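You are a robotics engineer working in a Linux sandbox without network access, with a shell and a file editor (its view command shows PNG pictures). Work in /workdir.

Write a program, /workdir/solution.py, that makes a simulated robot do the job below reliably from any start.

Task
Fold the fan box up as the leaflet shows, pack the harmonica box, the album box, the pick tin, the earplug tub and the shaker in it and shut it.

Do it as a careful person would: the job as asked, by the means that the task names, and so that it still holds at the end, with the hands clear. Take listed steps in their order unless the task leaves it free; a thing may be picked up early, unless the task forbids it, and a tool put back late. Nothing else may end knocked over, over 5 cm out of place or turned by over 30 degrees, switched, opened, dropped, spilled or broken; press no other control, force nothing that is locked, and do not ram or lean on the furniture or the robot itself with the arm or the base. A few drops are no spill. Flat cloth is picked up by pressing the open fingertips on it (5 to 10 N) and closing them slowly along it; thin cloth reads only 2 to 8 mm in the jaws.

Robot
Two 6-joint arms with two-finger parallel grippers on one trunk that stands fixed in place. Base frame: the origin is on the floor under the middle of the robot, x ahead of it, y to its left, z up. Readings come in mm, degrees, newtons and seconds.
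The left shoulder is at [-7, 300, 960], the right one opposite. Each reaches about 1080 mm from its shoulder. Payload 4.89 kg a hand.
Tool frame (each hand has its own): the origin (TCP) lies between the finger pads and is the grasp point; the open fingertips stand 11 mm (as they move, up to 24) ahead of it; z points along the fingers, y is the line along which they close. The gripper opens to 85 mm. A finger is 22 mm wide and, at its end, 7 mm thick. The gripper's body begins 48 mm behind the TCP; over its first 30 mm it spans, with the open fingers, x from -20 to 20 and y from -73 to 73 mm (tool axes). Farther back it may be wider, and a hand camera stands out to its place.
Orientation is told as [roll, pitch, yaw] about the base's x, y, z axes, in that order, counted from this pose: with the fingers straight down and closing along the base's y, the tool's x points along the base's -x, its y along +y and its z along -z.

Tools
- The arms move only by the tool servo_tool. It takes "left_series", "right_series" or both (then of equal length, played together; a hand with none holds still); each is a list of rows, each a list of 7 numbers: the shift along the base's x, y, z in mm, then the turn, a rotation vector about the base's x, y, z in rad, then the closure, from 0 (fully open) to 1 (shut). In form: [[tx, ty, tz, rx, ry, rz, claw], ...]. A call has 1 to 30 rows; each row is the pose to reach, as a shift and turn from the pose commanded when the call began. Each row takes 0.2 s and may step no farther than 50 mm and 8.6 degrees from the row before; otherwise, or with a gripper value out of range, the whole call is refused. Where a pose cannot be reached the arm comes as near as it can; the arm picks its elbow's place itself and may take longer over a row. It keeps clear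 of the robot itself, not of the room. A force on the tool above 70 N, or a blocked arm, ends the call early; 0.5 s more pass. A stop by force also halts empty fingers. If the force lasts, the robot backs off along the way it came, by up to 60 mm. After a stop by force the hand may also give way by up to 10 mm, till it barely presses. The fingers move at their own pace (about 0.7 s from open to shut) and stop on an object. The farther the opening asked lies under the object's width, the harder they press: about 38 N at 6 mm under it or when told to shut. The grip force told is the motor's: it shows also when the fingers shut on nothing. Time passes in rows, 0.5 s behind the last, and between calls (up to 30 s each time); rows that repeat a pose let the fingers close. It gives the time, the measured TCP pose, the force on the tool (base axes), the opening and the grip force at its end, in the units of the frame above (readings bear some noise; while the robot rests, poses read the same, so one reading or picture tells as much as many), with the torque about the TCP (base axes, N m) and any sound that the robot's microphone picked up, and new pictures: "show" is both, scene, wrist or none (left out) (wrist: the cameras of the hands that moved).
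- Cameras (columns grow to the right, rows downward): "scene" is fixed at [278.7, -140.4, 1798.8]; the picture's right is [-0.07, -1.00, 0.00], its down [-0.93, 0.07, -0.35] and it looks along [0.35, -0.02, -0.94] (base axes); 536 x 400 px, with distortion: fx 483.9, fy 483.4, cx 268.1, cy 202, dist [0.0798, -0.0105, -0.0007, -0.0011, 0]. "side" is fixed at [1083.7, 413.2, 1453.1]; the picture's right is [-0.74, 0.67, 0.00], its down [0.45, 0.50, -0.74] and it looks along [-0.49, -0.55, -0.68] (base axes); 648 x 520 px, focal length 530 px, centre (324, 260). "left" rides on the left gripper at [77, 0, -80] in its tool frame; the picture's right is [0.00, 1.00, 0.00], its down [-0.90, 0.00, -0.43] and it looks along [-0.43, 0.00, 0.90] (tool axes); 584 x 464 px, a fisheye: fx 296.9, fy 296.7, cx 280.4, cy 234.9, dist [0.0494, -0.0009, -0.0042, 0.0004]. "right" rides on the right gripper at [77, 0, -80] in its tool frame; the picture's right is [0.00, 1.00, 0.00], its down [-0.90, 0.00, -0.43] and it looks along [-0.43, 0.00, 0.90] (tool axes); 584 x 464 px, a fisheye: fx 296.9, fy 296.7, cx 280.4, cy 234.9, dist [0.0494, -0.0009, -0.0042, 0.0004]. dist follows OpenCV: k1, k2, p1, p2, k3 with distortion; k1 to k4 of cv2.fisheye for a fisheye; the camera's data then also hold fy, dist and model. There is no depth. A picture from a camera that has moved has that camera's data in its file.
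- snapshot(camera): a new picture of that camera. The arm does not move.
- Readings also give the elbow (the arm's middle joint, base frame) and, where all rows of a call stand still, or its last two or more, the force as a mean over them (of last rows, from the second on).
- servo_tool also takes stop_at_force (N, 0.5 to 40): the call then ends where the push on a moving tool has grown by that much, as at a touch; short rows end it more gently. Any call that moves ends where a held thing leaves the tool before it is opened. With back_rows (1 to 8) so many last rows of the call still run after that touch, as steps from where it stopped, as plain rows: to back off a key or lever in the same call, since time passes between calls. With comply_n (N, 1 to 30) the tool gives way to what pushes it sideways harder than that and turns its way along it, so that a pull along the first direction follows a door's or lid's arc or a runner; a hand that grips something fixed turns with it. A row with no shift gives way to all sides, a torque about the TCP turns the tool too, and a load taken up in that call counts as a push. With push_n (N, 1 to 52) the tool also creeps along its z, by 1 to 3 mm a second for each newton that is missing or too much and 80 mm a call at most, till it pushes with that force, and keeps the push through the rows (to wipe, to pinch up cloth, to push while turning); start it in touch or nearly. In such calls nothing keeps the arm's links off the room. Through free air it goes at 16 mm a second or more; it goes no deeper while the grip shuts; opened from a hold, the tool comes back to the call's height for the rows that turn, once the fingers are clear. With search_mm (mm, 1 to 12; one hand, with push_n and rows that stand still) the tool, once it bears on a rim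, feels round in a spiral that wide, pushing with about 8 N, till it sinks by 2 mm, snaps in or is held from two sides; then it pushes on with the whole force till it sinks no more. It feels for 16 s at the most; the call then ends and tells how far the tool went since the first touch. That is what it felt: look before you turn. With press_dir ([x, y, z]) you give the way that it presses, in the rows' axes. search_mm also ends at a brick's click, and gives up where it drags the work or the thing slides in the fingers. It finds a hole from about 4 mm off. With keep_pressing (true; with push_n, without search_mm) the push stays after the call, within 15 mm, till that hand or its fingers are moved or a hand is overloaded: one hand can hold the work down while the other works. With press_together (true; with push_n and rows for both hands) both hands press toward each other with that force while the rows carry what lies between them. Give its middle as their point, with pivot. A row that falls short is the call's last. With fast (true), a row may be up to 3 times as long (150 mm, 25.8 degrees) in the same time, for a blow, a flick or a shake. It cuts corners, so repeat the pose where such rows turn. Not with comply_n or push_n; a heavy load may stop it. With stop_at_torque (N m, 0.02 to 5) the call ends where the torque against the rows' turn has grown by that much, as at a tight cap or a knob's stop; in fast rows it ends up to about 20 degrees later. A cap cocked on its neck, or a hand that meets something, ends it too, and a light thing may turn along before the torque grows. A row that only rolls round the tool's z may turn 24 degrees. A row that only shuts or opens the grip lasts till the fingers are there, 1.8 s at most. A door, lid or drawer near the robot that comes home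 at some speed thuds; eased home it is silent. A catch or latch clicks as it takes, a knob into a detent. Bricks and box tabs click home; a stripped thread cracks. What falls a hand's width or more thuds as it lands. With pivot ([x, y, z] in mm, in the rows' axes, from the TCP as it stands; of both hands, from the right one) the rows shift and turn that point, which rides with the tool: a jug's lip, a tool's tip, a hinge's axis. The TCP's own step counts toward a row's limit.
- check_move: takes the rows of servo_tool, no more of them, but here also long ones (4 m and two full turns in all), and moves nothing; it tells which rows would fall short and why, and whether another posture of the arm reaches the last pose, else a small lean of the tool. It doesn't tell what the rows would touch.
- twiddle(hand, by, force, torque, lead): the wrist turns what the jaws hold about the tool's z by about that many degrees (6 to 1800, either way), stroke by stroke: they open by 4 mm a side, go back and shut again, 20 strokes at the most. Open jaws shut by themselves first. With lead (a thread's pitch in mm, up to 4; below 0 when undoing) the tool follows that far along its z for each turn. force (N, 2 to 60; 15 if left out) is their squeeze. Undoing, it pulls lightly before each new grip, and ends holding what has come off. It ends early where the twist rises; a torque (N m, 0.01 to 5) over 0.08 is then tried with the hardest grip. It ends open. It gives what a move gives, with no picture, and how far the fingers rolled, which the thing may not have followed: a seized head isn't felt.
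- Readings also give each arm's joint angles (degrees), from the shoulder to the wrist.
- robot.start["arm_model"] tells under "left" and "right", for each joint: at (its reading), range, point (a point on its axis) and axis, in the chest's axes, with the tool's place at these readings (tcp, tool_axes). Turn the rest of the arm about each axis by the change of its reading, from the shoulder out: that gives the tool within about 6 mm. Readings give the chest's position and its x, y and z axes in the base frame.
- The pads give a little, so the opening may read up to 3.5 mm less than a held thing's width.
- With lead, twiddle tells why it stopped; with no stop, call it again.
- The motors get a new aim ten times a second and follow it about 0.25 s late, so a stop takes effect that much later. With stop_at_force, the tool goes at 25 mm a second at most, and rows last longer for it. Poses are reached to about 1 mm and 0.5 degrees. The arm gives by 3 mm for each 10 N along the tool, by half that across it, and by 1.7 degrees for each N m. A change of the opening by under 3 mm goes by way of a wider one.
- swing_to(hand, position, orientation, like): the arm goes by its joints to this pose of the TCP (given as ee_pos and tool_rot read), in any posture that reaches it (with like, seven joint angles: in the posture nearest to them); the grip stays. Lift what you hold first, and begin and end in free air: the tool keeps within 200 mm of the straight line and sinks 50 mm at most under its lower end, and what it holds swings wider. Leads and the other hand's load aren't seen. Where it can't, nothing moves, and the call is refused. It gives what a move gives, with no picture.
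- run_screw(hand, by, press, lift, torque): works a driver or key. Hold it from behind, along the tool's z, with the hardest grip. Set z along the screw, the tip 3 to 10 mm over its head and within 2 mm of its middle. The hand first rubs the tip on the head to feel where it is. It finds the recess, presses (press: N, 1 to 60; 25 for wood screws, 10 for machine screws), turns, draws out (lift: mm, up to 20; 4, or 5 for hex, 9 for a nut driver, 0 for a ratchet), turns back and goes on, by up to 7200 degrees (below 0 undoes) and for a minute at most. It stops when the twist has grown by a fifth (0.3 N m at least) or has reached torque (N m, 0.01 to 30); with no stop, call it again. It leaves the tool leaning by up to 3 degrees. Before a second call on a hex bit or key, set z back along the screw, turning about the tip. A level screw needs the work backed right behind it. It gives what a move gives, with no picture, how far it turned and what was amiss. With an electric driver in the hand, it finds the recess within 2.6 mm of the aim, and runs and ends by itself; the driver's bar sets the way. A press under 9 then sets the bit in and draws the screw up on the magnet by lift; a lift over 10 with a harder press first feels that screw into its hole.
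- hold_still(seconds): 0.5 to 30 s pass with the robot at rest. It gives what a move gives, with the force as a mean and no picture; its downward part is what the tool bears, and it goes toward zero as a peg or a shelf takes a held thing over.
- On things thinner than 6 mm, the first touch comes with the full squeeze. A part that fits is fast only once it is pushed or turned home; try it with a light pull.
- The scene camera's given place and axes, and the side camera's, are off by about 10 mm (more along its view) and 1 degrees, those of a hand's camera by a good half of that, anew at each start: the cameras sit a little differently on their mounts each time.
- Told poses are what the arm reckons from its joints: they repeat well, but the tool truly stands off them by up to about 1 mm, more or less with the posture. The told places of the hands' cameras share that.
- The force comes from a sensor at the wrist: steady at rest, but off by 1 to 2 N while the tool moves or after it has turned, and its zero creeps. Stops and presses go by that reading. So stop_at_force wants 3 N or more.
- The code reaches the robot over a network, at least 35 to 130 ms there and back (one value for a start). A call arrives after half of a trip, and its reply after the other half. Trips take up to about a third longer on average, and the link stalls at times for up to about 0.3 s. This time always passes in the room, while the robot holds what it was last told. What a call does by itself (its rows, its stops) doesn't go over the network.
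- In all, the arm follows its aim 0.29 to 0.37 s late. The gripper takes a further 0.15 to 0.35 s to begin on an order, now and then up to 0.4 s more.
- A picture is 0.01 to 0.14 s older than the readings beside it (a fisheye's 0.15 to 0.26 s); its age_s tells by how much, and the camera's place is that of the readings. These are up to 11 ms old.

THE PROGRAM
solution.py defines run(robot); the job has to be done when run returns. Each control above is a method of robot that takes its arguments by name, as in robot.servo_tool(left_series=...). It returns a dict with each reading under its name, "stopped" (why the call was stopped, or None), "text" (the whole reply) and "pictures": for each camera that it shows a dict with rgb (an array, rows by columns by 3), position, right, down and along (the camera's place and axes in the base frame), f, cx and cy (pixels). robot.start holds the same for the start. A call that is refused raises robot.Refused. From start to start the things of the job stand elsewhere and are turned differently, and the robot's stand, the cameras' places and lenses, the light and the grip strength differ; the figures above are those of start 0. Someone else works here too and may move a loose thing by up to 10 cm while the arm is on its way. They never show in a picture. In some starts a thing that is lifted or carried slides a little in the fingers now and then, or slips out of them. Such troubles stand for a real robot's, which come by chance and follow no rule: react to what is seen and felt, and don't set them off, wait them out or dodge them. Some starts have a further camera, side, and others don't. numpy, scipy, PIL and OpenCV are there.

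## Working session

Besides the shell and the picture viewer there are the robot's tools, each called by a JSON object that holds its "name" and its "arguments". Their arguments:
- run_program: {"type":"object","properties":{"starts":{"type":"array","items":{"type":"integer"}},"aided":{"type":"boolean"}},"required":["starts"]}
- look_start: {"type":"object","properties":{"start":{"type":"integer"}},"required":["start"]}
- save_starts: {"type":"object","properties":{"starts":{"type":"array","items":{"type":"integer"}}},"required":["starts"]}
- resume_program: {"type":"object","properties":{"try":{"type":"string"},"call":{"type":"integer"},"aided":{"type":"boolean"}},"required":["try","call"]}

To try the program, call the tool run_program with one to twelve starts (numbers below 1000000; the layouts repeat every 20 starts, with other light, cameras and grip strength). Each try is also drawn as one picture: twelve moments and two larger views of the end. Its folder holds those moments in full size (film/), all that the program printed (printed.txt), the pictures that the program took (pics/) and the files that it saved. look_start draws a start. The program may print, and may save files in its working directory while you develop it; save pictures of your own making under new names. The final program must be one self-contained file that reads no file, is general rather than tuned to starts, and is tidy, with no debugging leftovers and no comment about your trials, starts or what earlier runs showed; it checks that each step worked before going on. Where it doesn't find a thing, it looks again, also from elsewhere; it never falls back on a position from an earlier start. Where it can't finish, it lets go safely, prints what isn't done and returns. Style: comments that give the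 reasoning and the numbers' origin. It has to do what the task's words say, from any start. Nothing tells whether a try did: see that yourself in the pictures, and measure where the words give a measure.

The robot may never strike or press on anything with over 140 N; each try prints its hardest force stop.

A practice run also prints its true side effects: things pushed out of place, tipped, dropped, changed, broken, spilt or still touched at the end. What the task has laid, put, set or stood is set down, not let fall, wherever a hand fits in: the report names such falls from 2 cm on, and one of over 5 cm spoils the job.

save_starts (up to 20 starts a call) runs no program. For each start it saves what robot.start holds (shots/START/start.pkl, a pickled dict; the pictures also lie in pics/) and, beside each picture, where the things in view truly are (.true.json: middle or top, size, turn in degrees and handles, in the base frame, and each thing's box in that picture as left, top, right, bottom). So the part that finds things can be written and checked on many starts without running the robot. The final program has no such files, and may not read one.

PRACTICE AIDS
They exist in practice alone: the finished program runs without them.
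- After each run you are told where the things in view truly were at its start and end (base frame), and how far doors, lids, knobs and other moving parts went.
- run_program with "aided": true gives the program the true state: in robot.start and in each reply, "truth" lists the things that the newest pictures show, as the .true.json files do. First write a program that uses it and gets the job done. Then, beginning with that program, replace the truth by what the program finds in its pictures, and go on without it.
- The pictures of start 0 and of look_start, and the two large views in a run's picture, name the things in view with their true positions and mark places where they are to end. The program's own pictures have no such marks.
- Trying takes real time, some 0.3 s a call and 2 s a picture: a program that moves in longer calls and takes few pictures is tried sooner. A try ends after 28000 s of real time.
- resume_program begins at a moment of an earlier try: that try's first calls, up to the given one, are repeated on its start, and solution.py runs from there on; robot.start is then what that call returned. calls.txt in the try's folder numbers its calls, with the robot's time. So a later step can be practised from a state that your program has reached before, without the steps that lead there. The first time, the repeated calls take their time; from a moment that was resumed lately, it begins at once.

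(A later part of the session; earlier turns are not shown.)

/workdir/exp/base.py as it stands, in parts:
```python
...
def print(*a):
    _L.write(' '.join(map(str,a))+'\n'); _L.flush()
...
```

{"name": "run_program", "arguments": {"starts": [60,61,62,63,64,65,66,67,68,69]}}

```text
start 60: the program ran to its end; ended at 648 s after 295 calls; force stops 1, the hardest at 70 N; side effects: none; picture: runs/044_start60/film.png
truly, at the start (base frame, mm): fan box middle [650.0, -56.0, 741.0], turned 0.0 degrees; harmonica box middle [628.0, -465.0, 751.0], turned -53.0 degrees; fan box inside top [650.0, -55.0, 743.0], turned 0.0 degrees; album box middle [659.0, -339.0, 749.0], turned -157.0 degrees; pick tin middle [547.0, -511.0, 749.0], turned 91.0 degrees; earplug tub middle [520.0, -325.0, 750.0], turned 88.0 degrees; shaker middle [727.0, -418.0, 751.0], turned 2.0 degrees; fan box left side middle [534.0, -57.0, 741.0], turned to 0.0 degrees (shut 90.0, open 0.0); fan box left back ear middle [533.0, 63.0, 741.0], turned to 0.0 degrees (shut 90.0, open 0.0); fan box back wall middle [649.0, 64.0, 741.0], turned to 0.0 degrees (shut 90.0, open 0.0); fan box left front ear middle [535.0, -180.0, 741.0], turned to -0.0 degrees (shut 90.0, open 0.0); fan box front wall middle [651.0, -177.0, 741.0], turned to -0.0 degrees (shut 90.0, open 0.0); fan box left lid wing middle [542.0, 182.0, 741.0], turned to 0.0 degrees (shut 90.0, open 0.0); fan box lid middle [648.0, 180.0, 741.0], turned to 0.0 degrees (shut 90.0, open 0.0); fan box right side middle [765.0, -56.0, 741.0], turned to -0.0 degrees (shut 90.0, open 0.0); fan box wall top middle [651.0, -205.0, 741.0], turned to 0.0 degrees (shut 90.0, open 0.0)
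truly, at the end (base frame, mm): fan box middle [578.0, -51.0, 741.0], turned 1.0 degrees; harmonica box middle [562.0, 19.0, 754.0], turned 1.0 degrees; fan box inside top [578.0, -49.0, 743.0], turned 1.0 degrees; album box middle [542.0, -84.0, 752.0], turned -179.0 degrees; pick tin middle [623.0, -86.0, 752.0], turned -179.0 degrees; earplug tub middle [629.0, -28.0, 753.0], turned 88.0 degrees; shaker middle [548.0, -29.0, 754.0], turned 1.0 degrees; fan box wall top middle [579.0, -145.0, 790.0], turned to 86.6 degrees (shut 90.0, open 0.0); fan box front wall middle [579.0, -148.0, 766.0], turned to 89.4 degrees (shut 90.0, open 0.0); fan box inner wall middle [579.0, -141.0, 766.0], turned to 92.6 degrees (shut 90.0, open 0.0); fan box lid flap middle [579.0, -137.0, 763.0], turned to 86.9 degrees (shut 90.0, open 0.0); fan box left front ear middle [517.0, -145.0, 766.0], turned to 89.6 degrees (shut 90.0, open 0.0); fan box right front ear middle [642.0, -144.0, 766.0], turned to 89.6 degrees (shut 90.0, open 0.0); fan box lid middle [578.0, -45.0, 786.0], turned to 93.1 degrees (shut 90.0, open 0.0); fan box left back ear middle [512.0, 41.0, 766.0], turned to 89.5 degrees (shut 90.0, open 0.0); fan box back wall middle [577.0, 46.0, 766.0], turned to 89.0 degrees (shut 90.0, open 0.0)
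truly, parts that move: fan box left side turns from 90 (shut) to 0 (open) degrees: 0 at the start, 0 to 158.9 on the way, 89.3 at the end; fan box left back ear turns from 90 (shut) to 0 (open) degrees: 0 at the start, -72.3 to 162.9 on the way, 89.5 at the end; fan box back wall turns from 90 (shut) to 0 (open) degrees: 0 at the start, -0.2 to 90.6 on the way, 89 at the end; fan box left front ear turns from 90 (shut) to 0 (open) degrees: -0 at the start, -72.4 to 163.9 on the way, 89.6 at the end; fan box front wall turns from 90 (shut) to 0 (open) degrees: -0 at the start, -0.1 to 90.6 on the way, 89.4 at the end; fan box left lid wing turns from 90 (shut) to 0 (open) degrees: 0 at the start, -0.2 to 166.1 on the way, 93.8 at the end; fan box lid turns from 90 (shut) to 0 (open) degrees: 0 at the start, -0.8 to 93.1 on the way, 93.1 at the end; fan box right side turns from 90 (shut) to 0 (open) degrees: -0 at the start, -0 to 157.8 on the way, 89.3 at the end
The fan box is folded, packed and shut.

start 61: the program ran to its end; ended at 693 s after 309 calls; force stops 0; side effects: none; picture: runs/044_start61/film.png
truly, at the start (base frame, mm): fan box middle [506.0, 14.0, 741.0], turned -12.0 degrees; harmonica box middle [446.0, -345.0, 751.0], turned -22.0 degrees; fan box inside top [506.0, 16.0, 743.0], turned -12.0 degrees; album box middle [430.0, -249.0, 749.0], turned -33.0 degrees; pick tin middle [523.0, -267.0, 749.0], turned -164.0 degrees; earplug tub middle [488.0, -469.0, 750.0], turned 88.0 degrees; shaker middle [608.0, -421.0, 751.0], turned 100.0 degrees; fan box right side middle [619.0, -10.0, 741.0], turned to 0.0 degrees (shut 90.0, open 0.0); fan box right front ear middle [594.0, -130.0, 741.0], turned to -0.0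 degrees (shut 90.0, open 0.0); fan box front wall middle [481.0, -104.0, 741.0], turned to -0.0 degrees (shut 90.0, open 0.0); fan box wall top middle [476.0, -131.0, 741.0], turned to -0.0 degrees (shut 90.0, open 0.0); fan box inner wall middle [470.0, -157.0, 741.0], turned to 0.0 degrees (shut 90.0, open 0.0); fan box right back ear middle [644.0, 108.0, 741.0], turned to 0.0 degrees (shut 90.0, open 0.0); fan box back wall middle [531.0, 132.0, 741.0], turned to -0.0 degrees (shut 90.0, open 0.0); fan box left side middle [393.0, 38.0, 741.0], turned to 0.0 degrees (shut 90.0, open 0.0); fan box left front ear middle [368.0, -82.0, 741.0], turned to -0.0 degrees (shut 90.0, open 0.0)
truly, at the end (base frame, mm): fan box middle [475.0, -28.0, 741.0], turned -1.0 degrees; harmonica box middle [459.0, 41.0, 754.0], turned -1.0 degrees; fan box inside top [475.0, -27.0, 743.0], turned -1.0 degrees; album box middle [438.0, -61.0, 752.0], turned 0.0 degrees; pick tin middle [519.0, -63.0, 752.0], turned 180.0 degrees; earplug tub middle [527.0, -5.0, 753.0], turned 87.0 degrees; shaker middle [445.0, -6.0, 754.0], turned 179.0 degrees; fan box wall top middle [474.0, -122.0, 790.0], turned to 87.0 degrees (shut 90.0, open 0.0); fan box front wall middle [474.0, -125.0, 766.0], turned to 89.4 degrees (shut 90.0, open 0.0); fan box inner wall middle [474.0, -118.0, 766.0], turned to 92.1 degrees (shut 90.0, open 0.0); fan box lid flap middle [474.0, -114.0, 763.0], turned to 87.1 degrees (shut 90.0, open 0.0); fan box left front ear middle [411.0, -121.0, 766.0], turned to 89.6 degrees (shut 90.0, open 0.0); fan box right front ear middle [536.0, -122.0, 766.0], turned to 89.6 degrees (shut 90.0, open 0.0); fan box lid middle [475.0, -23.0, 786.0], turned to 93.0 degrees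 (shut 90.0, open 0.0); fan box left back ear middle [411.0, 66.0, 766.0], turned to 89.5 degrees (shut 90.0, open 0.0); fan box back wall middle [476.0, 69.0, 766.0], turned to 89.1 degrees (shut 90.0, open 0.0)
truly, parts that move: fan box right side turns from 90 (shut) to 0 (open) degrees: 0 at the start, 0 to 156 on the way, 89.4 at the end; fan box right front ear turns from 90 (shut) to 0 (open) degrees: -0 at the start, -62.8 to 163.3 on the way, 89.6 at the end; fan box front wall turns from 90 (shut) to 0 (open) degrees: -0 at the start, -0.1 to 90.7 on the way, 89.4 at the end; fan box wall top turns from 90 (shut) to 0 (open) degrees: -0 at the start, -0 to 92.7 on the way, 87 at the end; fan box inner wall turns from 90 (shut) to 0 (open) degrees: 0 at the start, 0 to 127.9 on the way, 92.1 at the end; fan box right back ear turns from 90 (shut) to 0 (open) degrees: 0 at the start, -62.8 to 164 on the way, 89.6 at the end; fan box back wall turns from 90 (shut) to 0 (open) degrees: -0 at the start, -0.2 to 90.6 on the way, 89.1 at the end; fan box left side turns from 90 (shut) to 0 (open) degrees: 0 at the start, 0 to 159.4 on the way, 89.5 at the end
The fan box is folded, packed and shut.

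start 62: the program ran to its end; ended at 664 s after 300 calls; force stops 0; side effects: none; picture: runs/044_start62/film.png
truly, at the start (base frame, mm): fan box middle [559.0, -59.0, 741.0], turned -8.0 degrees; harmonica box middle [467.0, -313.0, 751.0], turned 81.0 degrees; fan box inside top [559.0, -58.0, 743.0], turned -8.0 degrees; album box middle [645.0, -320.0, 749.0], turned -24.0 degrees; pick tin middle [624.0, -415.0, 749.0], turned 73.0 degrees; earplug tub middle [544.0, -328.0, 750.0], turned 24.0 degrees; shaker middle [639.0, -542.0, 751.0], turned 71.0 degrees; fan box front wall middle [541.0, -179.0, 741.0], turned to -0.0 degrees (shut 90.0, open 0.0); fan box left side middle [444.0, -43.0, 741.0], turned to 0.0 degrees (shut 90.0, open 0.0); fan box right side middle [673.0, -76.0, 741.0], turned to 0.0 degrees (shut 90.0, open 0.0); fan box wall top middle [538.0, -206.0, 741.0], turned to -0.0 degrees (shut 90.0, open 0.0); fan box back wall middle [576.0, 60.0, 741.0], turned to -0.0 degrees (shut 90.0, open 0.0); fan box left front ear middle [427.0, -164.0, 741.0], turned to -0.0 degrees (shut 90.0, open 0.0); fan box inner wall middle [534.0, -233.0, 741.0], turned to 0.0 degrees (shut 90.0, open 0.0); fan box right front ear middle [656.0, -197.0, 741.0], turned to -0.0 degrees (shut 90.0, open 0.0); fan box left back ear middle [462.0, 76.0, 741.0], turned to 0.0 degrees (shut 90.0, open 0.0)
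truly, at the end (base frame, mm): fan box middle [528.0, -33.0, 741.0], turned 0.0 degrees; harmonica box middle [511.0, 35.0, 754.0], turned 179.0 degrees; fan box inside top [528.0, -32.0, 743.0], turned 0.0 degrees; album box middle [492.0, -68.0, 752.0], turned 0.0 degrees; pick tin middle [572.0, -71.0, 752.0], turned 180.0 degrees; earplug tub middle [580.0, -12.0, 753.0], turned 24.0 degrees; shaker middle [497.0, -13.0, 754.0], turned 180.0 degrees; fan box wall top middle [527.0, -127.0, 790.0], turned to 85.2 degrees (shut 90.0, open 0.0); fan box front wall middle [527.0, -130.0, 766.0], turned to 89.4 degrees (shut 90.0, open 0.0); fan box inner wall middle [527.0, -123.0, 766.0], turned to 93.9 degrees (shut 90.0, open 0.0); fan box lid flap middle [527.0, -120.0, 765.0], turned to 88.2 degrees (shut 90.0, open 0.0); fan box left front ear middle [464.0, -126.0, 766.0], turned to 89.6 degrees (shut 90.0, open 0.0); fan box right front ear middle [589.0, -127.0, 766.0], turned to 89.6 degrees (shut 90.0, open 0.0); fan box lid middle [528.0, -28.0, 787.0], turned to 92.0 degrees (shut 90.0, open 0.0); fan box left back ear middle [464.0, 61.0, 766.0], turned to 89.6 degrees (shut 90.0, open 0.0); fan box back wall middle [528.0, 63.0, 766.0], turned to 89.7 degrees (shut 90.0, open 0.0)
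truly, parts that move: fan box front wall turns from 90 (shut) to 0 (open) degrees: -0 at the start, -0.1 to 90.8 on the way, 89.4 at the end; fan box left side turns from 90 (shut) to 0 (open) degrees: 0 at the start, 0 to 158.5 on the way, 89.3 at the end; fan box right side turns from 90 (shut) to 0 (open) degrees: 0 at the start, 0 to 153.9 on the way, 89.3 at the end; fan box wall top turns from 90 (shut) to 0 (open) degrees: -0 at the start, -0 to 91.7 on the way, 85.2 at the end; fan box back wall turns from 90 (shut) to 0 (open) degrees: -0 at the start, -0.2 to 90.6 on the way, 89.7 at the end; fan box left front ear turns from 90 (shut) to 0 (open) degrees: -0 at the start, -71.3 to 163.6 on the way, 89.6 at the end; fan box inner wall turns from 90 (shut) to 0 (open) degrees: 0 at the start, 0 to 122.9 on the way, 93.9 at the end; fan box right front ear turns from 90 (shut) to 0 (open) degrees: -0 at the start, -56.1 to 163.7 on the way, 89.6 at the end
The fan box is folded, packed and shut.

start 63: the program ran to its end; ended at 669 s after 297 calls; force stops 0; side effects: none; picture: runs/044_start63/film.png
truly, at the start (base frame, mm): fan box middle [577.0, 20.0, 741.0], turned 1.0 degrees; harmonica box middle [567.0, -400.0, 751.0], turned 107.0 degrees; fan box inside top [577.0, 21.0, 743.0], turned 1.0 degrees; album box middle [662.0, -233.0, 749.0], turned 90.0 degrees; pick tin middle [511.0, -273.0, 749.0], turned -18.0 degrees; earplug tub middle [584.0, -268.0, 750.0], turned -86.0 degrees; shaker middle [647.0, -404.0, 751.0], turned -58.0 degrees; fan box front wall middle [579.0, -101.0, 741.0], turned to -0.0 degrees (shut 90.0, open 0.0); fan box wall top middle [580.0, -128.0, 741.0], turned to -0.0 degrees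 (shut 90.0, open 0.0); fan box left side middle [461.0, 17.0, 741.0], turned to 0.0 degrees (shut 90.0, open 0.0); fan box left front ear middle [464.0, -105.0, 741.0], turned to -0.0 degrees (shut 90.0, open 0.0); fan box inner wall middle [580.0, -155.0, 741.0], turned to 0.0 degrees (shut 90.0, open 0.0); fan box right side middle [692.0, 22.0, 741.0], turned to 0.0 degrees (shut 90.0, open 0.0); fan box right front ear middle [695.0, -100.0, 741.0], turned to -0.0 degrees (shut 90.0, open 0.0); fan box back wall middle [574.0, 140.0, 741.0], turned to -0.0 degrees (shut 90.0, open 0.0); fan box left back ear middle [459.0, 137.0, 741.0], turned to 0.0 degrees (shut 90.0, open 0.0)
truly, at the end (base frame, mm): fan box middle [528.0, -32.0, 741.0], turned 0.0 degrees; harmonica box middle [511.0, 38.0, 754.0], turned 179.0 degrees; fan box inside top [528.0, -30.0, 743.0], turned 0.0 degrees; album box middle [491.0, -67.0, 752.0], turned 180.0 degrees; pick tin middle [571.0, -68.0, 752.0], turned 0.0 degrees; earplug tub middle [581.0, -7.0, 753.0], turned -87.0 degrees; shaker middle [499.0, -10.0, 754.0], turned 0.0 degrees; fan box wall top middle [527.0, -125.0, 790.0], turned to 85.7 degrees (shut 90.0, open 0.0); fan box front wall middle [527.0, -128.0, 766.0], turned to 89.4 degrees (shut 90.0, open 0.0); fan box inner wall middle [527.0, -121.0, 766.0], turned to 93.4 degrees (shut 90.0, open 0.0); fan box lid flap middle [527.0, -117.0, 764.0], turned to 86.9 degrees (shut 90.0, open 0.0); fan box left front ear middle [465.0, -124.0, 766.0], turned to 89.6 degrees (shut 90.0, open 0.0); fan box right front ear middle [590.0, -125.0, 766.0], turned to 89.6 degrees (shut 90.0, open 0.0); fan box lid middle [528.0, -25.0, 787.0], turned to 93.1 degrees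 (shut 90.0, open 0.0); fan box left back ear middle [464.0, 62.0, 766.0], turned to 89.5 degrees (shut 90.0, open 0.0); fan box back wall middle [529.0, 66.0, 766.0], turned to 88.6 degrees (shut 90.0, open 0.0)
truly, parts that move: fan box front wall turns from 90 (shut) to 0 (open) degrees: -0 at the start, -0.1 to 90.7 on the way, 89.4 at the end; fan box wall top turns from 90 (shut) to 0 (open) degrees: -0 at the start, -0 to 91.8 on the way, 85.7 at the end; fan box left side turns from 90 (shut) to 0 (open) degrees: 0 at the start, 0 to 158.9 on the way, 89.3 at the end; fan box left front ear turns from 90 (shut) to 0 (open) degrees: -0 at the start, -72.5 to 164 on the way, 89.6 at the end; fan box inner wall turns from 90 (shut) to 0 (open) degrees: 0 at the start, 0 to 124.8 on the way, 93.4 at the end; fan box right side turns from 90 (shut) to 0 (open) degrees: 0 at the start, 0 to 156.8 on the way, 89.3 at the end; fan box right front ear turns from 90 (shut) to 0 (open) degrees: -0 at the start, -65.6 to 162.5 on the way, 89.6 at the end; fan box back wall turns from 90 (shut) to 0 (open) degrees: -0 at the start, -0.2 to 90.6 on the way, 88.6 at the end
The fan box is folded, packed and shut.

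start 64: the program ran to its end; ended at 693 s after 307 calls; force stops 0; side effects: none; picture: runs/044_start64/film.png
truly, at the start (base frame, mm): fan box middle [551.0, 7.0, 741.0], turned -2.0 degrees; harmonica box middle [550.0, -263.0, 751.0], turned -7.0 degrees; fan box inside top [551.0, 8.0, 743.0], turned -2.0 degrees; album box middle [619.0, -421.0, 749.0], turned -85.0 degrees; pick tin middle [672.0, -320.0, 749.0], turned 22.0 degrees; earplug tub middle [670.0, -224.0, 750.0], turned -150.0 degrees; shaker middle [526.0, -356.0, 751.0], turned -8.0 degrees; fan box right back ear middle [671.0, 122.0, 741.0], turned to 0.0 degrees (shut 90.0, open 0.0); fan box right side middle [666.0, 2.0, 741.0], turned to 0.0 degrees (shut 90.0, open 0.0); fan box back wall middle [555.0, 127.0, 741.0], turned to -0.0 degrees (shut 90.0, open 0.0); fan box right lid wing middle [666.0, 242.0, 741.0], turned to 0.0 degrees (shut 90.0, open 0.0); fan box lid middle [560.0, 243.0, 741.0], turned to 0.0 degrees (shut 90.0, open 0.0); fan box right front ear middle [662.0, -120.0, 741.0], turned to -0.0 degrees (shut 90.0, open 0.0); fan box front wall middle [546.0, -114.0, 741.0], turned to -0.0 degrees (shut 90.0, open 0.0); fan box left back ear middle [440.0, 131.0, 741.0], turned to 0.0 degrees (shut 90.0, open 0.0); fan box left side middle [435.0, 11.0, 741.0], turned to 0.0 degrees (shut 90.0, open 0.0)
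truly, at the end (base frame, mm): fan box middle [528.0, -32.0, 741.0], turned 0.0 degrees; harmonica box middle [512.0, 40.0, 754.0], turned -2.0 degrees; fan box inside top [528.0, -30.0, 743.0], turned 0.0 degrees; album box middle [492.0, -64.0, 752.0], turned -1.0 degrees; pick tin middle [575.0, -67.0, 752.0], turned 0.0 degrees; earplug tub middle [581.0, -10.0, 753.0], turned -150.0 degrees; shaker middle [499.0, -10.0, 754.0], turned 0.0 degrees; fan box wall top middle [528.0, -125.0, 790.0], turned to 85.5 degrees (shut 90.0, open 0.0); fan box front wall middle [528.0, -128.0, 766.0], turned to 89.4 degrees (shut 90.0, open 0.0); fan box inner wall middle [528.0, -121.0, 766.0], turned to 93.6 degrees (shut 90.0, open 0.0); fan box lid flap middle [528.0, -118.0, 764.0], turned to 87.9 degrees (shut 90.0, open 0.0); fan box right front ear middle [590.0, -125.0, 766.0], turned to 89.6 degrees (shut 90.0, open 0.0); fan box left front ear middle [465.0, -125.0, 766.0], turned to 89.6 degrees (shut 90.0, open 0.0); fan box lid middle [528.0, -26.0, 787.0], turned to 92.3 degrees (shut 90.0, open 0.0); fan box left back ear middle [464.0, 62.0, 766.0], turned to 89.5 degrees (shut 90.0, open 0.0); fan box back wall middle [528.0, 65.0, 766.0], turned to 89.5 degrees (shut 90.0, open 0.0)
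truly, parts that move: fan box right back ear turns from 90 (shut) to 0 (open) degrees: 0 at the start, -68.1 to 163.3 on the way, 89.6 at the end; fan box right side turns from 90 (shut) to 0 (open) degrees: 0 at the start, 0 to 157.6 on the way, 89.4 at the end; fan box back wall turns from 90 (shut) to 0 (open) degrees: -0 at the start, -0.2 to 90.6 on the way, 89.5 at the end; fan box right lid wing turns from 90 (shut) to 0 (open) degrees: 0 at the start, 0 to 161.5 on the way, 94.7 at the end; fan box lid turns from 90 (shut) to 0 (open) degrees: 0 at the start, -0.8 to 92.3 on the way, 92.3 at the end; fan box right front ear turns from 90 (shut) to 0 (open) degrees: -0 at the start, -68.2 to 163.5 on the way, 89.6 at the end; fan box front wall turns from 90 (shut) to 0 (open) degrees: -0 at the start, -0.1 to 90.6 on the way, 89.4 at the end; fan box left back ear turns from 90 (shut) to 0 (open) degrees: 0 at the start, -72 to 163.1 on the way, 89.5 at the end
The fan box is folded, packed and shut.

start 65: the program ran to its end; ended at 686 s after 289 calls; force stops 0; side effects: none; picture: runs/044_start65/film.png
truly, at the start (base frame, mm): fan box middle [624.0, -41.0, 741.0], turned 10.0 degrees; harmonica box middle [555.0, -365.0, 751.0], turned 11.0 degrees; fan box inside top [623.0, -39.0, 743.0], turned 10.0 degrees; album box middle [691.0, -538.0, 749.0], turned -21.0 degrees; pick tin middle [523.0, -454.0, 749.0], turned 122.0 degrees; earplug tub middle [621.0, -451.0, 750.0], turned 45.0 degrees; shaker middle [655.0, -353.0, 751.0], turned -80.0 degrees; fan box left side middle [510.0, -61.0, 741.0], turned to 0.0 degrees (shut 90.0, open 0.0); fan box left back ear middle [489.0, 57.0, 741.0], turned to 0.0 degrees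 (shut 90.0, open 0.0); fan box back wall middle [602.0, 78.0, 741.0], turned to -0.0 degrees (shut 90.0, open 0.0); fan box front wall middle [645.0, -159.0, 741.0], turned to -0.0 degrees (shut 90.0, open 0.0); fan box left front ear middle [532.0, -182.0, 741.0], turned to -0.0 degrees (shut 90.0, open 0.0); fan box right side middle [738.0, -20.0, 741.0], turned to 0.0 degrees (shut 90.0, open 0.0); fan box right back ear middle [716.0, 98.0, 741.0], turned to 0.0 degrees (shut 90.0, open 0.0); fan box wall top middle [650.0, -186.0, 741.0], turned to -0.0 degrees (shut 90.0, open 0.0); fan box lid middle [581.0, 192.0, 741.0], turned to 0.0 degrees (shut 90.0, open 0.0)
truly, at the end (base frame, mm): fan box middle [579.0, -41.0, 741.0], turned 0.0 degrees; harmonica box middle [562.0, 28.0, 754.0], turned 0.0 degrees; fan box inside top [579.0, -39.0, 743.0], turned 0.0 degrees; album box middle [543.0, -74.0, 752.0], turned 0.0 degrees; pick tin middle [624.0, -76.0, 752.0], turned 180.0 degrees; earplug tub middle [631.0, -17.0, 753.0], turned 45.0 degrees; shaker middle [549.0, -20.0, 754.0], turned 0.0 degrees; fan box wall top middle [580.0, -134.0, 790.0], turned to 86.0 degrees (shut 90.0, open 0.0); fan box front wall middle [580.0, -137.0, 766.0], turned to 89.4 degrees (shut 90.0, open 0.0); fan box inner wall middle [580.0, -130.0, 766.0], turned to 93.1 degrees (shut 90.0, open 0.0); fan box lid flap middle [580.0, -127.0, 764.0], turned to 87.8 degrees (shut 90.0, open 0.0); fan box left front ear middle [517.0, -134.0, 766.0], turned to 89.6 degrees (shut 90.0, open 0.0); fan box right front ear middle [642.0, -134.0, 766.0], turned to 89.6 degrees (shut 90.0, open 0.0); fan box lid middle [579.0, -35.0, 787.0], turned to 92.3 degrees (shut 90.0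, open 0.0); fan box left back ear middle [514.0, 53.0, 766.0], turned to 89.5 degrees (shut 90.0, open 0.0); fan box back wall middle [579.0, 56.0, 766.0], turned to 89.4 degrees (shut 90.0, open 0.0)
truly, parts that move: fan box left side turns from 90 (shut) to 0 (open) degrees: 0 at the start, 0 to 159.1 on the way, 89.2 at the end; fan box left back ear turns from 90 (shut) to 0 (open) degrees: 0 at the start, -73 to 161.9 on the way, 89.5 at the end; fan box back wall turns from 90 (shut) to 0 (open) degrees: -0 at the start, -0.2 to 90.6 on the way, 89.4 at the end; fan box front wall turns from 90 (shut) to 0 (open) degrees: -0 at the start, -0.1 to 90.6 on the way, 89.4 at the end; fan box left front ear turns from 90 (shut) to 0 (open) degrees: -0 at the start, -73 to 163.6 on the way, 89.6 at the end; fan box right side turns from 90 (shut) to 0 (open) degrees: 0 at the start, 0 to 155.5 on the way, 89.2 at the end; fan box right back ear turns from 90 (shut) to 0 (open) degrees: 0 at the start, -61.3 to 163.3 on the way, 89.7 at the end; fan box wall top turns from 90 (shut) to 0 (open) degrees: -0 at the start, -0 to 90.7 on the way, 86 at the end
The fan box is folded, packed and shut.

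start 66: the program ran to its end; ended at 653 s after 298 calls; force stops 0; side effects: none; picture: runs/044_start66/film.png
truly, at the start (base frame, mm): fan box middle [569.0, -2.0, 741.0], turned -20.0 degrees; harmonica box middle [488.0, -287.0, 751.0], turned -85.0 degrees; fan box inside top [570.0, 0.0, 743.0], turned -20.0 degrees; album box middle [632.0, -262.0, 749.0], turned 22.0 degrees; pick tin middle [650.0, -346.0, 749.0], turned 118.0 degrees; earplug tub middle [568.0, -378.0, 750.0], turned -68.0 degrees; shaker middle [486.0, -394.0, 751.0], turned -13.0 degrees; fan box left side middle [460.0, 38.0, 741.0], turned to 0.0 degrees (shut 90.0, open 0.0); fan box back wall middle [610.0, 112.0, 741.0], turned to -0.0 degrees (shut 90.0, open 0.0); fan box right side middle [678.0, -41.0, 741.0], turned to 0.0 degrees (shut 90.0, open 0.0); fan box front wall middle [528.0, -115.0, 741.0], turned to -0.0 degrees (shut 90.0, open 0.0); fan box left back ear middle [502.0, 151.0, 741.0], turned to 0.0 degrees (shut 90.0, open 0.0); fan box right back ear middle [719.0, 72.0, 741.0], turned to 0.0 degrees (shut 90.0, open 0.0); fan box wall top middle [518.0, -141.0, 741.0], turned to -0.0 degrees (shut 90.0, open 0.0); fan box left front ear middle [419.0, -77.0, 741.0], turned to -0.0 degrees (shut 90.0, open 0.0); fan box right front ear middle [636.0, -156.0, 741.0], turned to -0.0 degrees (shut 90.0, open 0.0)
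truly, at the end (base frame, mm): fan box middle [526.0, -30.0, 741.0], turned -1.0 degrees; harmonica box middle [511.0, 41.0, 754.0], turned -2.0 degrees; fan box inside top [526.0, -28.0, 743.0], turned -1.0 degrees; album box middle [488.0, -65.0, 752.0], turned -1.0 degrees; pick tin middle [571.0, -68.0, 752.0], turned 179.0 degrees; earplug tub middle [578.0, -9.0, 753.0], turned -68.0 degrees; shaker middle [497.0, -9.0, 754.0], turned -1.0 degrees; fan box wall top middle [524.0, -124.0, 790.0], turned to 85.6 degrees (shut 90.0, open 0.0); fan box front wall middle [524.0, -127.0, 766.0], turned to 89.4 degrees (shut 90.0, open 0.0); fan box inner wall middle [524.0, -120.0, 766.0], turned to 93.6 degrees (shut 90.0, open 0.0); fan box lid flap middle [524.0, -116.0, 763.0], turned to 86.9 degrees (shut 90.0, open 0.0); fan box left front ear middle [461.0, -122.0, 766.0], turned to 89.6 degrees (shut 90.0, open 0.0); fan box right front ear middle [586.0, -125.0, 766.0], turned to 89.6 degrees (shut 90.0, open 0.0); fan box lid middle [526.0, -24.0, 786.0], turned to 93.1 degrees (shut 90.0, open 0.0); fan box left back ear middle [463.0, 65.0, 766.0], turned to 89.5 degrees (shut 90.0, open 0.0); fan box back wall middle [528.0, 67.0, 766.0], turned to 88.9 degrees (shut 90.0, open 0.0)
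truly, parts that move: fan box left side turns from 90 (shut) to 0 (open) degrees: 0 at the start, 0 to 158.8 on the way, 89.3 at the end; fan box back wall turns from 90 (shut) to 0 (open) degrees: -0 at the start, -0.2 to 90.5 on the way, 88.9 at the end; fan box right side turns from 90 (shut) to 0 (open) degrees: 0 at the start, 0 to 156 on the way, 89.3 at the end; fan box front wall turns from 90 (shut) to 0 (open) degrees: -0 at the start, -0.1 to 90.6 on the way, 89.4 at the end; fan box left back ear turns from 90 (shut) to 0 (open) degrees: 0 at the start, -72.2 to 161.4 on the way, 89.5 at the end; fan box right back ear turns from 90 (shut) to 0 (open) degrees: 0 at the start, -63 to 163.4 on the way, 89.6 at the end; fan box wall top turns from 90 (shut) to 0 (open) degrees: -0 at the start, -0 to 91.7 on the way, 85.6 at the end; fan box left front ear turns from 90 (shut) to 0 (open) degrees: -0 at the start, -72.2 to 164.5 on the way, 89.6 at the end
The fan box is folded, packed and shut.

start 67: the program ran to its end; ended at 677 s after 305 calls; force stops 0; side effects: none; picture: runs/044_start67/film.png
truly, at the start (base frame, mm): fan box middle [634.0, -21.0, 741.0], turned 16.0 degrees; harmonica box middle [571.0, -282.0, 751.0], turned 23.0 degrees; fan box inside top [633.0, -19.0, 743.0], turned 16.0 degrees; album box middle [687.0, -465.0, 749.0], turned -104.0 degrees; pick tin middle [560.0, -379.0, 749.0], turned -113.0 degrees; earplug tub middle [682.0, -368.0, 750.0], turned -139.0 degrees; shaker middle [730.0, -258.0, 751.0], turned -90.0 degrees; fan box back wall middle [601.0, 95.0, 741.0], turned to -0.0 degrees (shut 90.0, open 0.0); fan box right back ear middle [712.0, 126.0, 741.0], turned to 0.0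 degrees (shut 90.0, open 0.0); fan box right side middle [745.0, 11.0, 741.0], turned to 0.0 degrees (shut 90.0, open 0.0); fan box left back ear middle [490.0, 63.0, 741.0], turned to 0.0 degrees (shut 90.0, open 0.0); fan box lid middle [569.0, 206.0, 741.0], turned to 0.0 degrees (shut 90.0, open 0.0); fan box left side middle [522.0, -53.0, 741.0], turned to 0.0 degrees (shut 90.0, open 0.0); fan box right lid wing middle [670.0, 238.0, 741.0], turned to 0.0 degrees (shut 90.0, open 0.0); fan box front wall middle [667.0, -137.0, 741.0], turned to -0.0 degrees (shut 90.0, open 0.0); fan box right front ear middle [778.0, -107.0, 741.0], turned to -0.0 degrees (shut 90.0, open 0.0)
truly, at the end (base frame, mm): fan box middle [578.0, -31.0, 741.0], turned -1.0 degrees; harmonica box middle [562.0, 39.0, 754.0], turned -2.0 degrees; fan box inside top [578.0, -29.0, 743.0], turned -1.0 degrees; album box middle [557.0, -65.0, 752.0], turned -2.0 degrees; pick tin middle [630.0, -63.0, 752.0], turned -1.0 degrees; earplug tub middle [631.0, -3.0, 753.0], turned -138.0 degrees; shaker middle [550.0, -8.0, 754.0], turned -1.0 degrees; fan box wall top middle [577.0, -124.0, 790.0], turned to 85.0 degrees (shut 90.0, open 0.0); fan box front wall middle [577.0, -127.0, 766.0], turned to 89.4 degrees (shut 90.0, open 0.0); fan box inner wall middle [577.0, -120.0, 766.0], turned to 94.1 degrees (shut 90.0, open 0.0); fan box lid flap middle [577.0, -116.0, 764.0], turned to 87.3 degrees (shut 90.0, open 0.0); fan box left front ear middle [514.0, -123.0, 766.0], turned to 89.6 degrees (shut 90.0, open 0.0); fan box right front ear middle [639.0, -125.0, 766.0], turned to 89.6 degrees (shut 90.0, open 0.0); fan box lid middle [578.0, -25.0, 787.0], turned to 92.7 degrees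 (shut 90.0, open 0.0); fan box left back ear middle [514.0, 64.0, 766.0], turned to 89.5 degrees (shut 90.0, open 0.0); fan box back wall middle [579.0, 66.0, 766.0], turned to 89.0 degrees (shut 90.0, open 0.0)
truly, parts that move: fan box back wall turns from 90 (shut) to 0 (open) degrees: -0 at the start, -0.2 to 90.6 on the way, 89 at the end; fan box right back ear turns from 90 (shut) to 0 (open) degrees: 0 at the start, -66.4 to 163.2 on the way, 89.5 at the end; fan box right side turns from 90 (shut) to 0 (open) degrees: 0 at the start, 0 to 157.1 on the way, 89.3 at the end; fan box left back ear turns from 90 (shut) to 0 (open) degrees: 0 at the start, -72.8 to 161.7 on the way, 89.5 at the end; fan box lid turns from 90 (shut) to 0 (open) degrees: 0 at the start, -0.8 to 92.7 on the way, 92.7 at the end; fan box left side turns from 90 (shut) to 0 (open) degrees: 0 at the start, 0 to 159 on the way, 89.3 at the end; fan box right lid wing turns from 90 (shut) to 0 (open) degrees: 0 at the start, 0 to 158 on the way, 92.5 at the end; fan box front wall turns from 90 (shut) to 0 (open) degrees: -0 at the start, -0.1 to 90.7 on the way, 89.4 at the end
The fan box is folded, packed and shut.

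start 68: the program ran to its end; ended at 685 s after 306 calls; force stops 0; side effects: none; picture: runs/044_start68/film.png
truly, at the start (base frame, mm): fan box middle [614.0, 40.0, 741.0], turned 14.0 degrees; harmonica box middle [640.0, -283.0, 751.0], turned 89.0 degrees; fan box inside top [614.0, 42.0, 743.0], turned 14.0 degrees; album box middle [715.0, -265.0, 749.0], turned -15.0 degrees; pick tin middle [541.0, -213.0, 749.0], turned -97.0 degrees; earplug tub middle [569.0, -369.0, 750.0], turned -158.0 degrees; shaker middle [664.0, -400.0, 751.0], turned 137.0 degrees; fan box right side middle [726.0, 69.0, 741.0], turned to 0.0 degrees (shut 90.0, open 0.0); fan box front wall middle [645.0, -77.0, 741.0], turned to -0.0 degrees (shut 90.0, open 0.0); fan box back wall middle [584.0, 157.0, 741.0], turned to -0.0 degrees (shut 90.0, open 0.0); fan box right front ear middle [757.0, -49.0, 741.0], turned to -0.0 degrees (shut 90.0, open 0.0); fan box right back ear middle [696.0, 186.0, 741.0], turned to 0.0 degrees (shut 90.0, open 0.0); fan box wall top middle [651.0, -103.0, 741.0], turned to -0.0 degrees (shut 90.0, open 0.0); fan box left side middle [502.0, 12.0, 741.0], turned to 0.0 degrees (shut 90.0, open 0.0); fan box inner wall middle [658.0, -129.0, 741.0], turned to 0.0 degrees (shut 90.0, open 0.0); fan box left front ear middle [533.0, -107.0, 741.0], turned to -0.0 degrees (shut 90.0, open 0.0)
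truly, at the end (base frame, mm): fan box middle [578.0, -24.0, 741.0], turned -1.0 degrees; harmonica box middle [564.0, 47.0, 754.0], turned 177.0 degrees; fan box inside top [578.0, -22.0, 743.0], turned -1.0 degrees; album box middle [541.0, -56.0, 752.0], turned -1.0 degrees; pick tin middle [623.0, -61.0, 752.0], turned -1.0 degrees; earplug tub middle [631.0, -2.0, 753.0], turned -157.0 degrees; shaker middle [548.0, -1.0, 754.0], turned 179.0 degrees; fan box wall top middle [576.0, -117.0, 790.0], turned to 85.0 degrees (shut 90.0, open 0.0); fan box front wall middle [576.0, -121.0, 766.0], turned to 89.4 degrees (shut 90.0, open 0.0); fan box inner wall middle [576.0, -113.0, 766.0], turned to 94.1 degrees (shut 90.0, open 0.0); fan box lid flap middle [576.0, -110.0, 763.0], turned to 87.2 degrees (shut 90.0, open 0.0); fan box left front ear middle [514.0, -116.0, 766.0], turned to 89.6 degrees (shut 90.0, open 0.0); fan box right front ear middle [639.0, -118.0, 766.0], turned to 89.6 degrees (shut 90.0, open 0.0); fan box lid middle [578.0, -18.0, 786.0], turned to 92.8 degrees (shut 90.0, open 0.0); fan box left back ear middle [515.0, 71.0, 766.0], turned to 89.5 degrees (shut 90.0, open 0.0); fan box back wall middle [580.0, 73.0, 766.0], turned to 89.2 degrees (shut 90.0, open 0.0)
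truly, parts that move: fan box right side turns from 90 (shut) to 0 (open) degrees: 0 at the start, 0 to 154.8 on the way, 89.3 at the end; fan box front wall turns from 90 (shut) to 0 (open) degrees: -0 at the start, -0.1 to 90.9 on the way, 89.4 at the end; fan box back wall turns from 90 (shut) to 0 (open) degrees: -0 at the start, -0.2 to 90.5 on the way, 89.2 at the end; fan box right front ear turns from 90 (shut) to 0 (open) degrees: -0 at the start, -58.9 to 163.5 on the way, 89.6 at the end; fan box right back ear turns from 90 (shut) to 0 (open) degrees: 0 at the start, -58.9 to 164 on the way, 89.7 at the end; fan box wall top turns from 90 (shut) to 0 (open) degrees: -0 at the start, -0 to 92 on the way, 85 at the end; fan box left side turns from 90 (shut) to 0 (open) degrees: 0 at the start, 0 to 159 on the way, 89.4 at the end; fan box inner wall turns from 90 (shut) to 0 (open) degrees: 0 at the start, 0 to 123.7 on the way, 94.1 at the end
The fan box is folded, packed and shut.

start 69: the program ran to its end; ended at 670 s after 298 calls; force stops 0; side effects: none; picture: runs/044_start69/film.png
truly, at the start (base frame, mm): fan box middle [541.0, -44.0, 741.0], turned -2.0 degrees; harmonica box middle [447.0, -297.0, 751.0], turned 11.0 degrees; fan box inside top [541.0, -42.0, 743.0], turned -2.0 degrees; album box middle [617.0, -437.0, 749.0], turned 7.0 degrees; pick tin middle [487.0, -365.0, 749.0], turned -3.0 degrees; earplug tub middle [423.0, -482.0, 750.0], turned -5.0 degrees; shaker middle [636.0, -288.0, 751.0], turned -133.0 degrees; fan box back wall middle [546.0, 77.0, 741.0], turned to -0.0 degrees (shut 90.0, open 0.0); fan box right back ear middle [661.0, 71.0, 741.0], turned to 0.0 degrees (shut 90.0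, open 0.0); fan box right side middle [656.0, -49.0, 741.0], turned to 0.0 degrees (shut 90.0, open 0.0); fan box left back ear middle [431.0, 81.0, 741.0], turned to 0.0 degrees (shut 90.0, open 0.0); fan box left side middle [425.0, -39.0, 741.0], turned to 0.0 degrees (shut 90.0, open 0.0); fan box lid middle [551.0, 192.0, 741.0], turned to 0.0 degrees (shut 90.0, open 0.0); fan box front wall middle [536.0, -165.0, 741.0], turned to -0.0 degrees (shut 90.0, open 0.0); fan box right lid wing middle [657.0, 191.0, 741.0], turned to 0.0 degrees (shut 90.0, open 0.0); fan box left lid wing middle [446.0, 200.0, 741.0], turned to 0.0 degrees (shut 90.0, open 0.0)
truly, at the end (base frame, mm): fan box middle [477.0, -34.0, 741.0], turned -1.0 degrees; harmonica box middle [462.0, 36.0, 754.0], turned -3.0 degrees; fan box inside top [477.0, -33.0, 743.0], turned -1.0 degrees; album box middle [441.0, -71.0, 752.0], turned 0.0 degrees; pick tin middle [522.0, -70.0, 752.0], turned -1.0 degrees; earplug tub middle [530.0, -11.0, 753.0], turned -5.0 degrees; shaker middle [446.0, -11.0, 754.0], turned 180.0 degrees; fan box wall top middle [476.0, -128.0, 790.0], turned to 85.3 degrees (shut 90.0, open 0.0); fan box front wall middle [476.0, -131.0, 766.0], turned to 89.4 degrees (shut 90.0, open 0.0); fan box inner wall middle [476.0, -124.0, 766.0], turned to 93.8 degrees (shut 90.0, open 0.0); fan box lid flap middle [476.0, -120.0, 764.0], turned to 87.4 degrees (shut 90.0, open 0.0); fan box left front ear middle [413.0, -127.0, 766.0], turned to 89.6 degrees (shut 90.0, open 0.0); fan box right front ear middle [538.0, -129.0, 766.0], turned to 89.6 degrees (shut 90.0, open 0.0); fan box lid middle [477.0, -29.0, 787.0], turned to 92.7 degrees (shut 90.0, open 0.0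); fan box left back ear middle [414.0, 60.0, 766.0], turned to 89.5 degrees (shut 90.0, open 0.0); fan box back wall middle [478.0, 63.0, 766.0], turned to 89.0 degrees (shut 90.0, open 0.0)
truly, parts that move: fan box back wall turns from 90 (shut) to 0 (open) degrees: -0 at the start, -0.2 to 90.6 on the way, 89 at the end; fan box right back ear turns from 90 (shut) to 0 (open) degrees: 0 at the start, -68.1 to 163.8 on the way, 89.5 at the end; fan box right side turns from 90 (shut) to 0 (open) degrees: 0 at the start, 0 to 157.6 on the way, 89.4 at the end; fan box left back ear turns from 90 (shut) to 0 (open) degrees: 0 at the start, -73.3 to 162.6 on the way, 89.5 at the end; fan box left side turns from 90 (shut) to 0 (open) degrees: 0 at the start, 0 to 159.2 on the way, 89.4 at the end; fan box lid turns from 90 (shut) to 0 (open) degrees: 0 at the start, -1.1 to 92.7 on the way, 92.7 at the end; fan box front wall turns from 90 (shut) to 0 (open) degrees: -0 at the start, -0.1 to 90.6 on the way, 89.4 at the end; fan box right lid wing turns from 90 (shut) to 0 (open) degrees: 0 at the start, 0 to 161.6 on the way, 94.8 at the end
The fan box is folded, packed and shut.
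```

View /workdir/runs/044_start60/film.png

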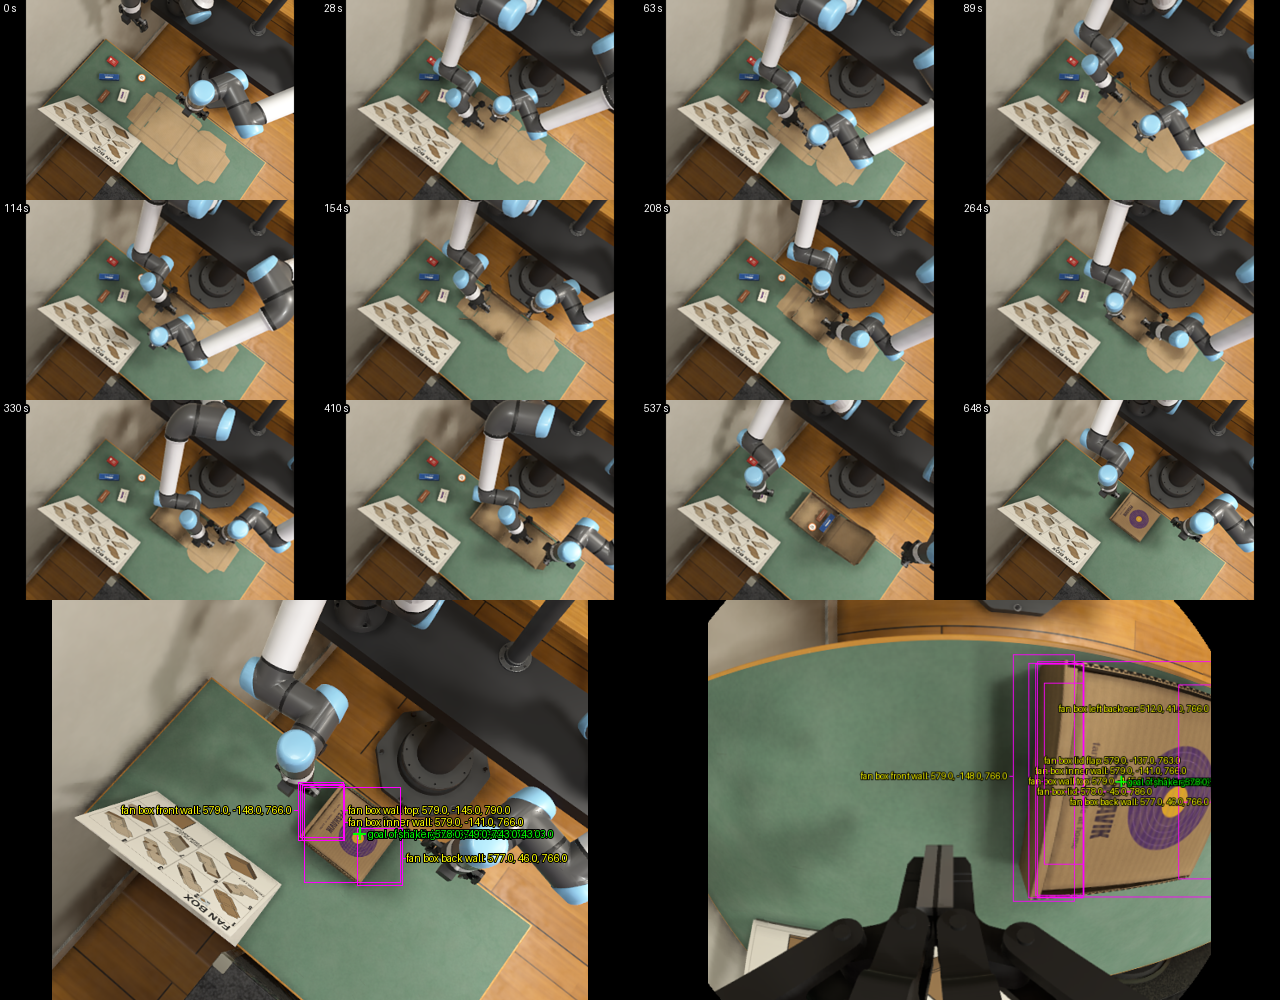

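```bash
cd /workdir; python3 - <<'E'
for r in ('044_start60','044_start65','044_start63'):
    L=[l.split() for l in open(f'runs/{r}/calls.txt')]
    t=0;s=''
    for l in L:
        if not l[0].isdigit(): continue
        d=float(l[1])-t;t=float(l[1])
        s+= f' |{l[0]}| ' if l[3]=='snapshot' else f'{d:.0f}' if d<9.5 else 'X'
    print(r,s.replace('  ',' '))
E
```

```text
044_start60  |1| |2| 4 |4| |5| 4 |7| |8| 4 |10| |11| 2 |13| |14| 5212 |19| 32222222 |28| 34832 |34| 4 |36| 2 |38| 4 |40| 3212212 |48| 33212 |54| 2222222 |62| 24932 |68| 221 |72| 463236322 |82| 7 |84| 421 |88| 373336322 |98| 2232422 |106| 4722221211211652322222343 |132| 2 |134| 3 |136| 4221 |141| 3222222 |149| 34632 |155| 221 |159| 2222222 |167| 24632 |173| 2214 |178| 2222222 |186| 2321 |191| 4 |193| 221 |197| 3246224 |205| 52 |208| 5 |210| 2326 |215| 14222 |221| 4 |223| 2326 |228| 14222 |234| 4 |236| 1324 |241| 14222 |247| 4 |249| 3324 |254| 14222 |260| 5 |262| 1326 |267| 14222 |273| 3 |275| 227125271214222X244 |295| 
044_start65  |1| |2| 4 |4| |5| 4 |7| |8| 4 |10| |11| 2 |13| |14| 6213 |19| 3232322 |27| 34933 |33| 5 |35| 4 |37| 3212212 |45| 33213 |51| 2232322 |59| 24932 |65| 321 |69| 463336332 |79| 8 |81| 321 |85| 463336332 |95| 2232422 |103| 473222222221552322222343 |128| 4 |130| 4221 |135| 3232322 |143| 34632 |149| 222 |153| 2232322 |161| 24632 |167| 2214 |172| 2232322 |180| 2322 |185| 5 |187| 321 |191| 3247224 |199| 52 |202| 4 |204| 2425 |209| 24222 |215| 4 |217| 2426 |222| 14222 |228| 5 |230| 2326 |235| 14222 |241| 5 |243| 2326 |248| 14222 |254| 5 |256| 1325 |261| 24222 |267| 3 |269| 327225271214222X244 |289| 
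044_start63  |1| |2| 4 |4| |5| 4 |7| |8| 4 |10| |11| 2 |13| |14| 5212 |19| 3232222 |27| 34932 |33| 4 |35| 3 |37| 3322212 |45| 33212 |51| 2222322 |59| 24932 |65| 221 |69| 463336332 |79| 7 |81| 321 |85| 363437322 |95| 2232422 |103| 472222221121552322223243 |128| 3 |130| 2212212 |138| 4221 |143| 3222222 |151| 34632 |157| 221 |161| 2222322 |169| 24632 |175| 2214 |180| 2232222 |188| 2322 |193| 4 |195| 221 |199| 3247224 |207| 52 |210| 4 |212| 2326 |217| 24222 |223| 4 |225| 2326 |230| 14222 |236| 3 |238| 2324 |243| 14222 |249| 5 |251| 1325 |256| 24222 |262| 4 |264| 1324 |269| 14222 |275| 4 |277| 327225271214222X244 |297| 
```

```bash
cd /workdir && cat > solution.py <<'E'
def run(robot):
    print('\n'.join(l for l in robot.start['text'].split('\n') if any(k in l for k in ('force','stop','gap','ee_pos','moment'))))
E
sed -n 19,29p runs/044_start60/calls.txt
```

```text
19 24.6 s snapshot
20 27.9 s servo_tool
21 29.5 s servo_tool
22 32.0 s servo_tool
23 33.6 s servo_tool
24 35.3 s servo_tool
25 37.8 s servo_tool
26 40.1 s servo_tool
27 42.3 s servo_tool
28 42.4 s snapshot
29 45.1 s servo_tool
```

{"name": "resume_program", "arguments": {"try": "044_start60", "call": 23}}

```text
start 60: the program ran to its end; ended at 34 s after 0 calls; force stops 1, the hardest at 70 N; side effects: fan box is still touched; picture: runs/045_start60/film.png
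truly, at the start (base frame, mm): fan box middle [650.0, -56.0, 741.0], turned 0.0 degrees; harmonica box middle [628.0, -465.0, 751.0], turned -53.0 degrees; fan box inside top [650.0, -55.0, 743.0], turned 0.0 degrees; album box middle [659.0, -339.0, 749.0], turned -157.0 degrees; pick tin middle [547.0, -511.0, 749.0], turned 91.0 degrees; earplug tub middle [520.0, -325.0, 750.0], turned 88.0 degrees; shaker middle [727.0, -418.0, 751.0], turned 2.0 degrees; fan box left side middle [534.0, -57.0, 741.0], turned to 0.0 degrees (shut 90.0, open 0.0); fan box left back ear middle [533.0, 63.0, 741.0], turned to 0.0 degrees (shut 90.0, open 0.0); fan box back wall middle [649.0, 64.0, 741.0], turned to 0.0 degrees (shut 90.0, open 0.0); fan box left front ear middle [535.0, -180.0, 741.0], turned to -0.0 degrees (shut 90.0, open 0.0); fan box front wall middle [651.0, -177.0, 741.0], turned to -0.0 degrees (shut 90.0, open 0.0); fan box left lid wing middle [542.0, 182.0, 741.0], turned to 0.0 degrees (shut 90.0, open 0.0); fan box lid middle [648.0, 180.0, 741.0], turned to 0.0 degrees (shut 90.0, open 0.0); fan box right side middle [765.0, -56.0, 741.0], turned to -0.0 degrees (shut 90.0, open 0.0); fan box wall top middle [651.0, -205.0, 741.0], turned to 0.0 degrees (shut 90.0, open 0.0)
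truly, at the end (base frame, mm): fan box middle [654.0, -56.0, 741.0], turned 0.0 degrees; harmonica box middle [628.0, -465.0, 751.0], turned -53.0 degrees; fan box inside top [654.0, -55.0, 743.0], turned 0.0 degrees; album box middle [659.0, -339.0, 749.0], turned -157.0 degrees; pick tin middle [547.0, -511.0, 749.0], turned 91.0 degrees; earplug tub middle [520.0, -325.0, 750.0], turned 88.0 degrees; shaker middle [727.0, -418.0, 751.0], turned 2.0 degrees; fan box left side middle [538.0, -56.0, 741.0], turned to 0.0 degrees (shut 90.0, open 0.0); fan box front wall middle [654.0, -177.0, 742.0], turned to 0.1 degrees (shut 90.0, open 0.0); fan box right side middle [770.0, -57.0, 742.0], turned to 0.3 degrees (shut 90.0, open 0.0); fan box left back ear middle [539.0, 64.0, 742.0], turned to 0.2 degrees (shut 90.0, open 0.0); fan box wall top middle [653.0, -205.0, 742.0], turned to -0.0 degrees (shut 90.0, open 0.0); fan box left front ear middle [538.0, -178.0, 742.0], turned to 0.2 degrees (shut 90.0, open 0.0); fan box right front ear middle [769.0, -179.0, 742.0], turned to 0.2 degrees (shut 90.0, open 0.0); fan box back wall middle [655.0, 64.0, 741.0], turned to 0.0 degrees (shut 90.0, open 0.0); fan box inner wall middle [653.0, -231.0, 742.0], turned to -0.0 degrees (shut 90.0, open 0.0)
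truly, parts that move: fan box left side turns from 90 (shut) to 0 (open) degrees: 0 at the start, 0 to 0.1 on the way, 0 at the end; fan box left back ear turns from 90 (shut) to 0 (open) degrees: 0 at the start, 0 to 0.2 on the way, 0.2 at the end; fan box back wall turns from 90 (shut) to 0 (open) degrees: 0 at the start, 0 to 0.1 on the way, 0 at the end; fan box left front ear turns from 90 (shut) to 0 (open) degrees: -0 at the start, -0 to 0.2 on the way, 0.2 at the end; fan box front wall turns from 90 (shut) to 0 (open) degrees: -0 at the start, -0 to 0.1 on the way, 0.1 at the end; fan box left lid wing turns from 90 (shut) to 0 (open) degrees: 0 at the start, 0 to 0 on the way, 0 at the end; fan box lid turns from 90 (shut) to 0 (open) degrees: 0 at the start, 0 to 0 on the way, 0 at the end; fan box right side turns from 90 (shut) to 0 (open) degrees: -0 at the start, -0 to 0.3 on the way, 0.3 at the end
left_ee_pos: [503.3, -46.8, 765.2]
left_contact_force: [-0.5, -0.3, -0.2]
left_mean force: [-20.01, 1.21, 4.59]
left_moment: [0.05, -0.06, 0.0]
left_finger_gap: 0.0
left_gripper_force: 16.8
right_ee_pos: [663.8, -81.3, 763.3]
right_contact_force: [-0.8, -3.6, 4.8]
right_mean force: [0.78, -5.78, 40.25]
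right_moment: [0.16, 0.07, 0.04]
right_finger_gap: 0.0
right_gripper_force: 18.5
stops so far: 1, the hardest at 70 N
stopped in row 6 (right hand): the force on the tool passed its limit at 70 N (the readings are from after the stop); the commanded pose is now the measured one
```

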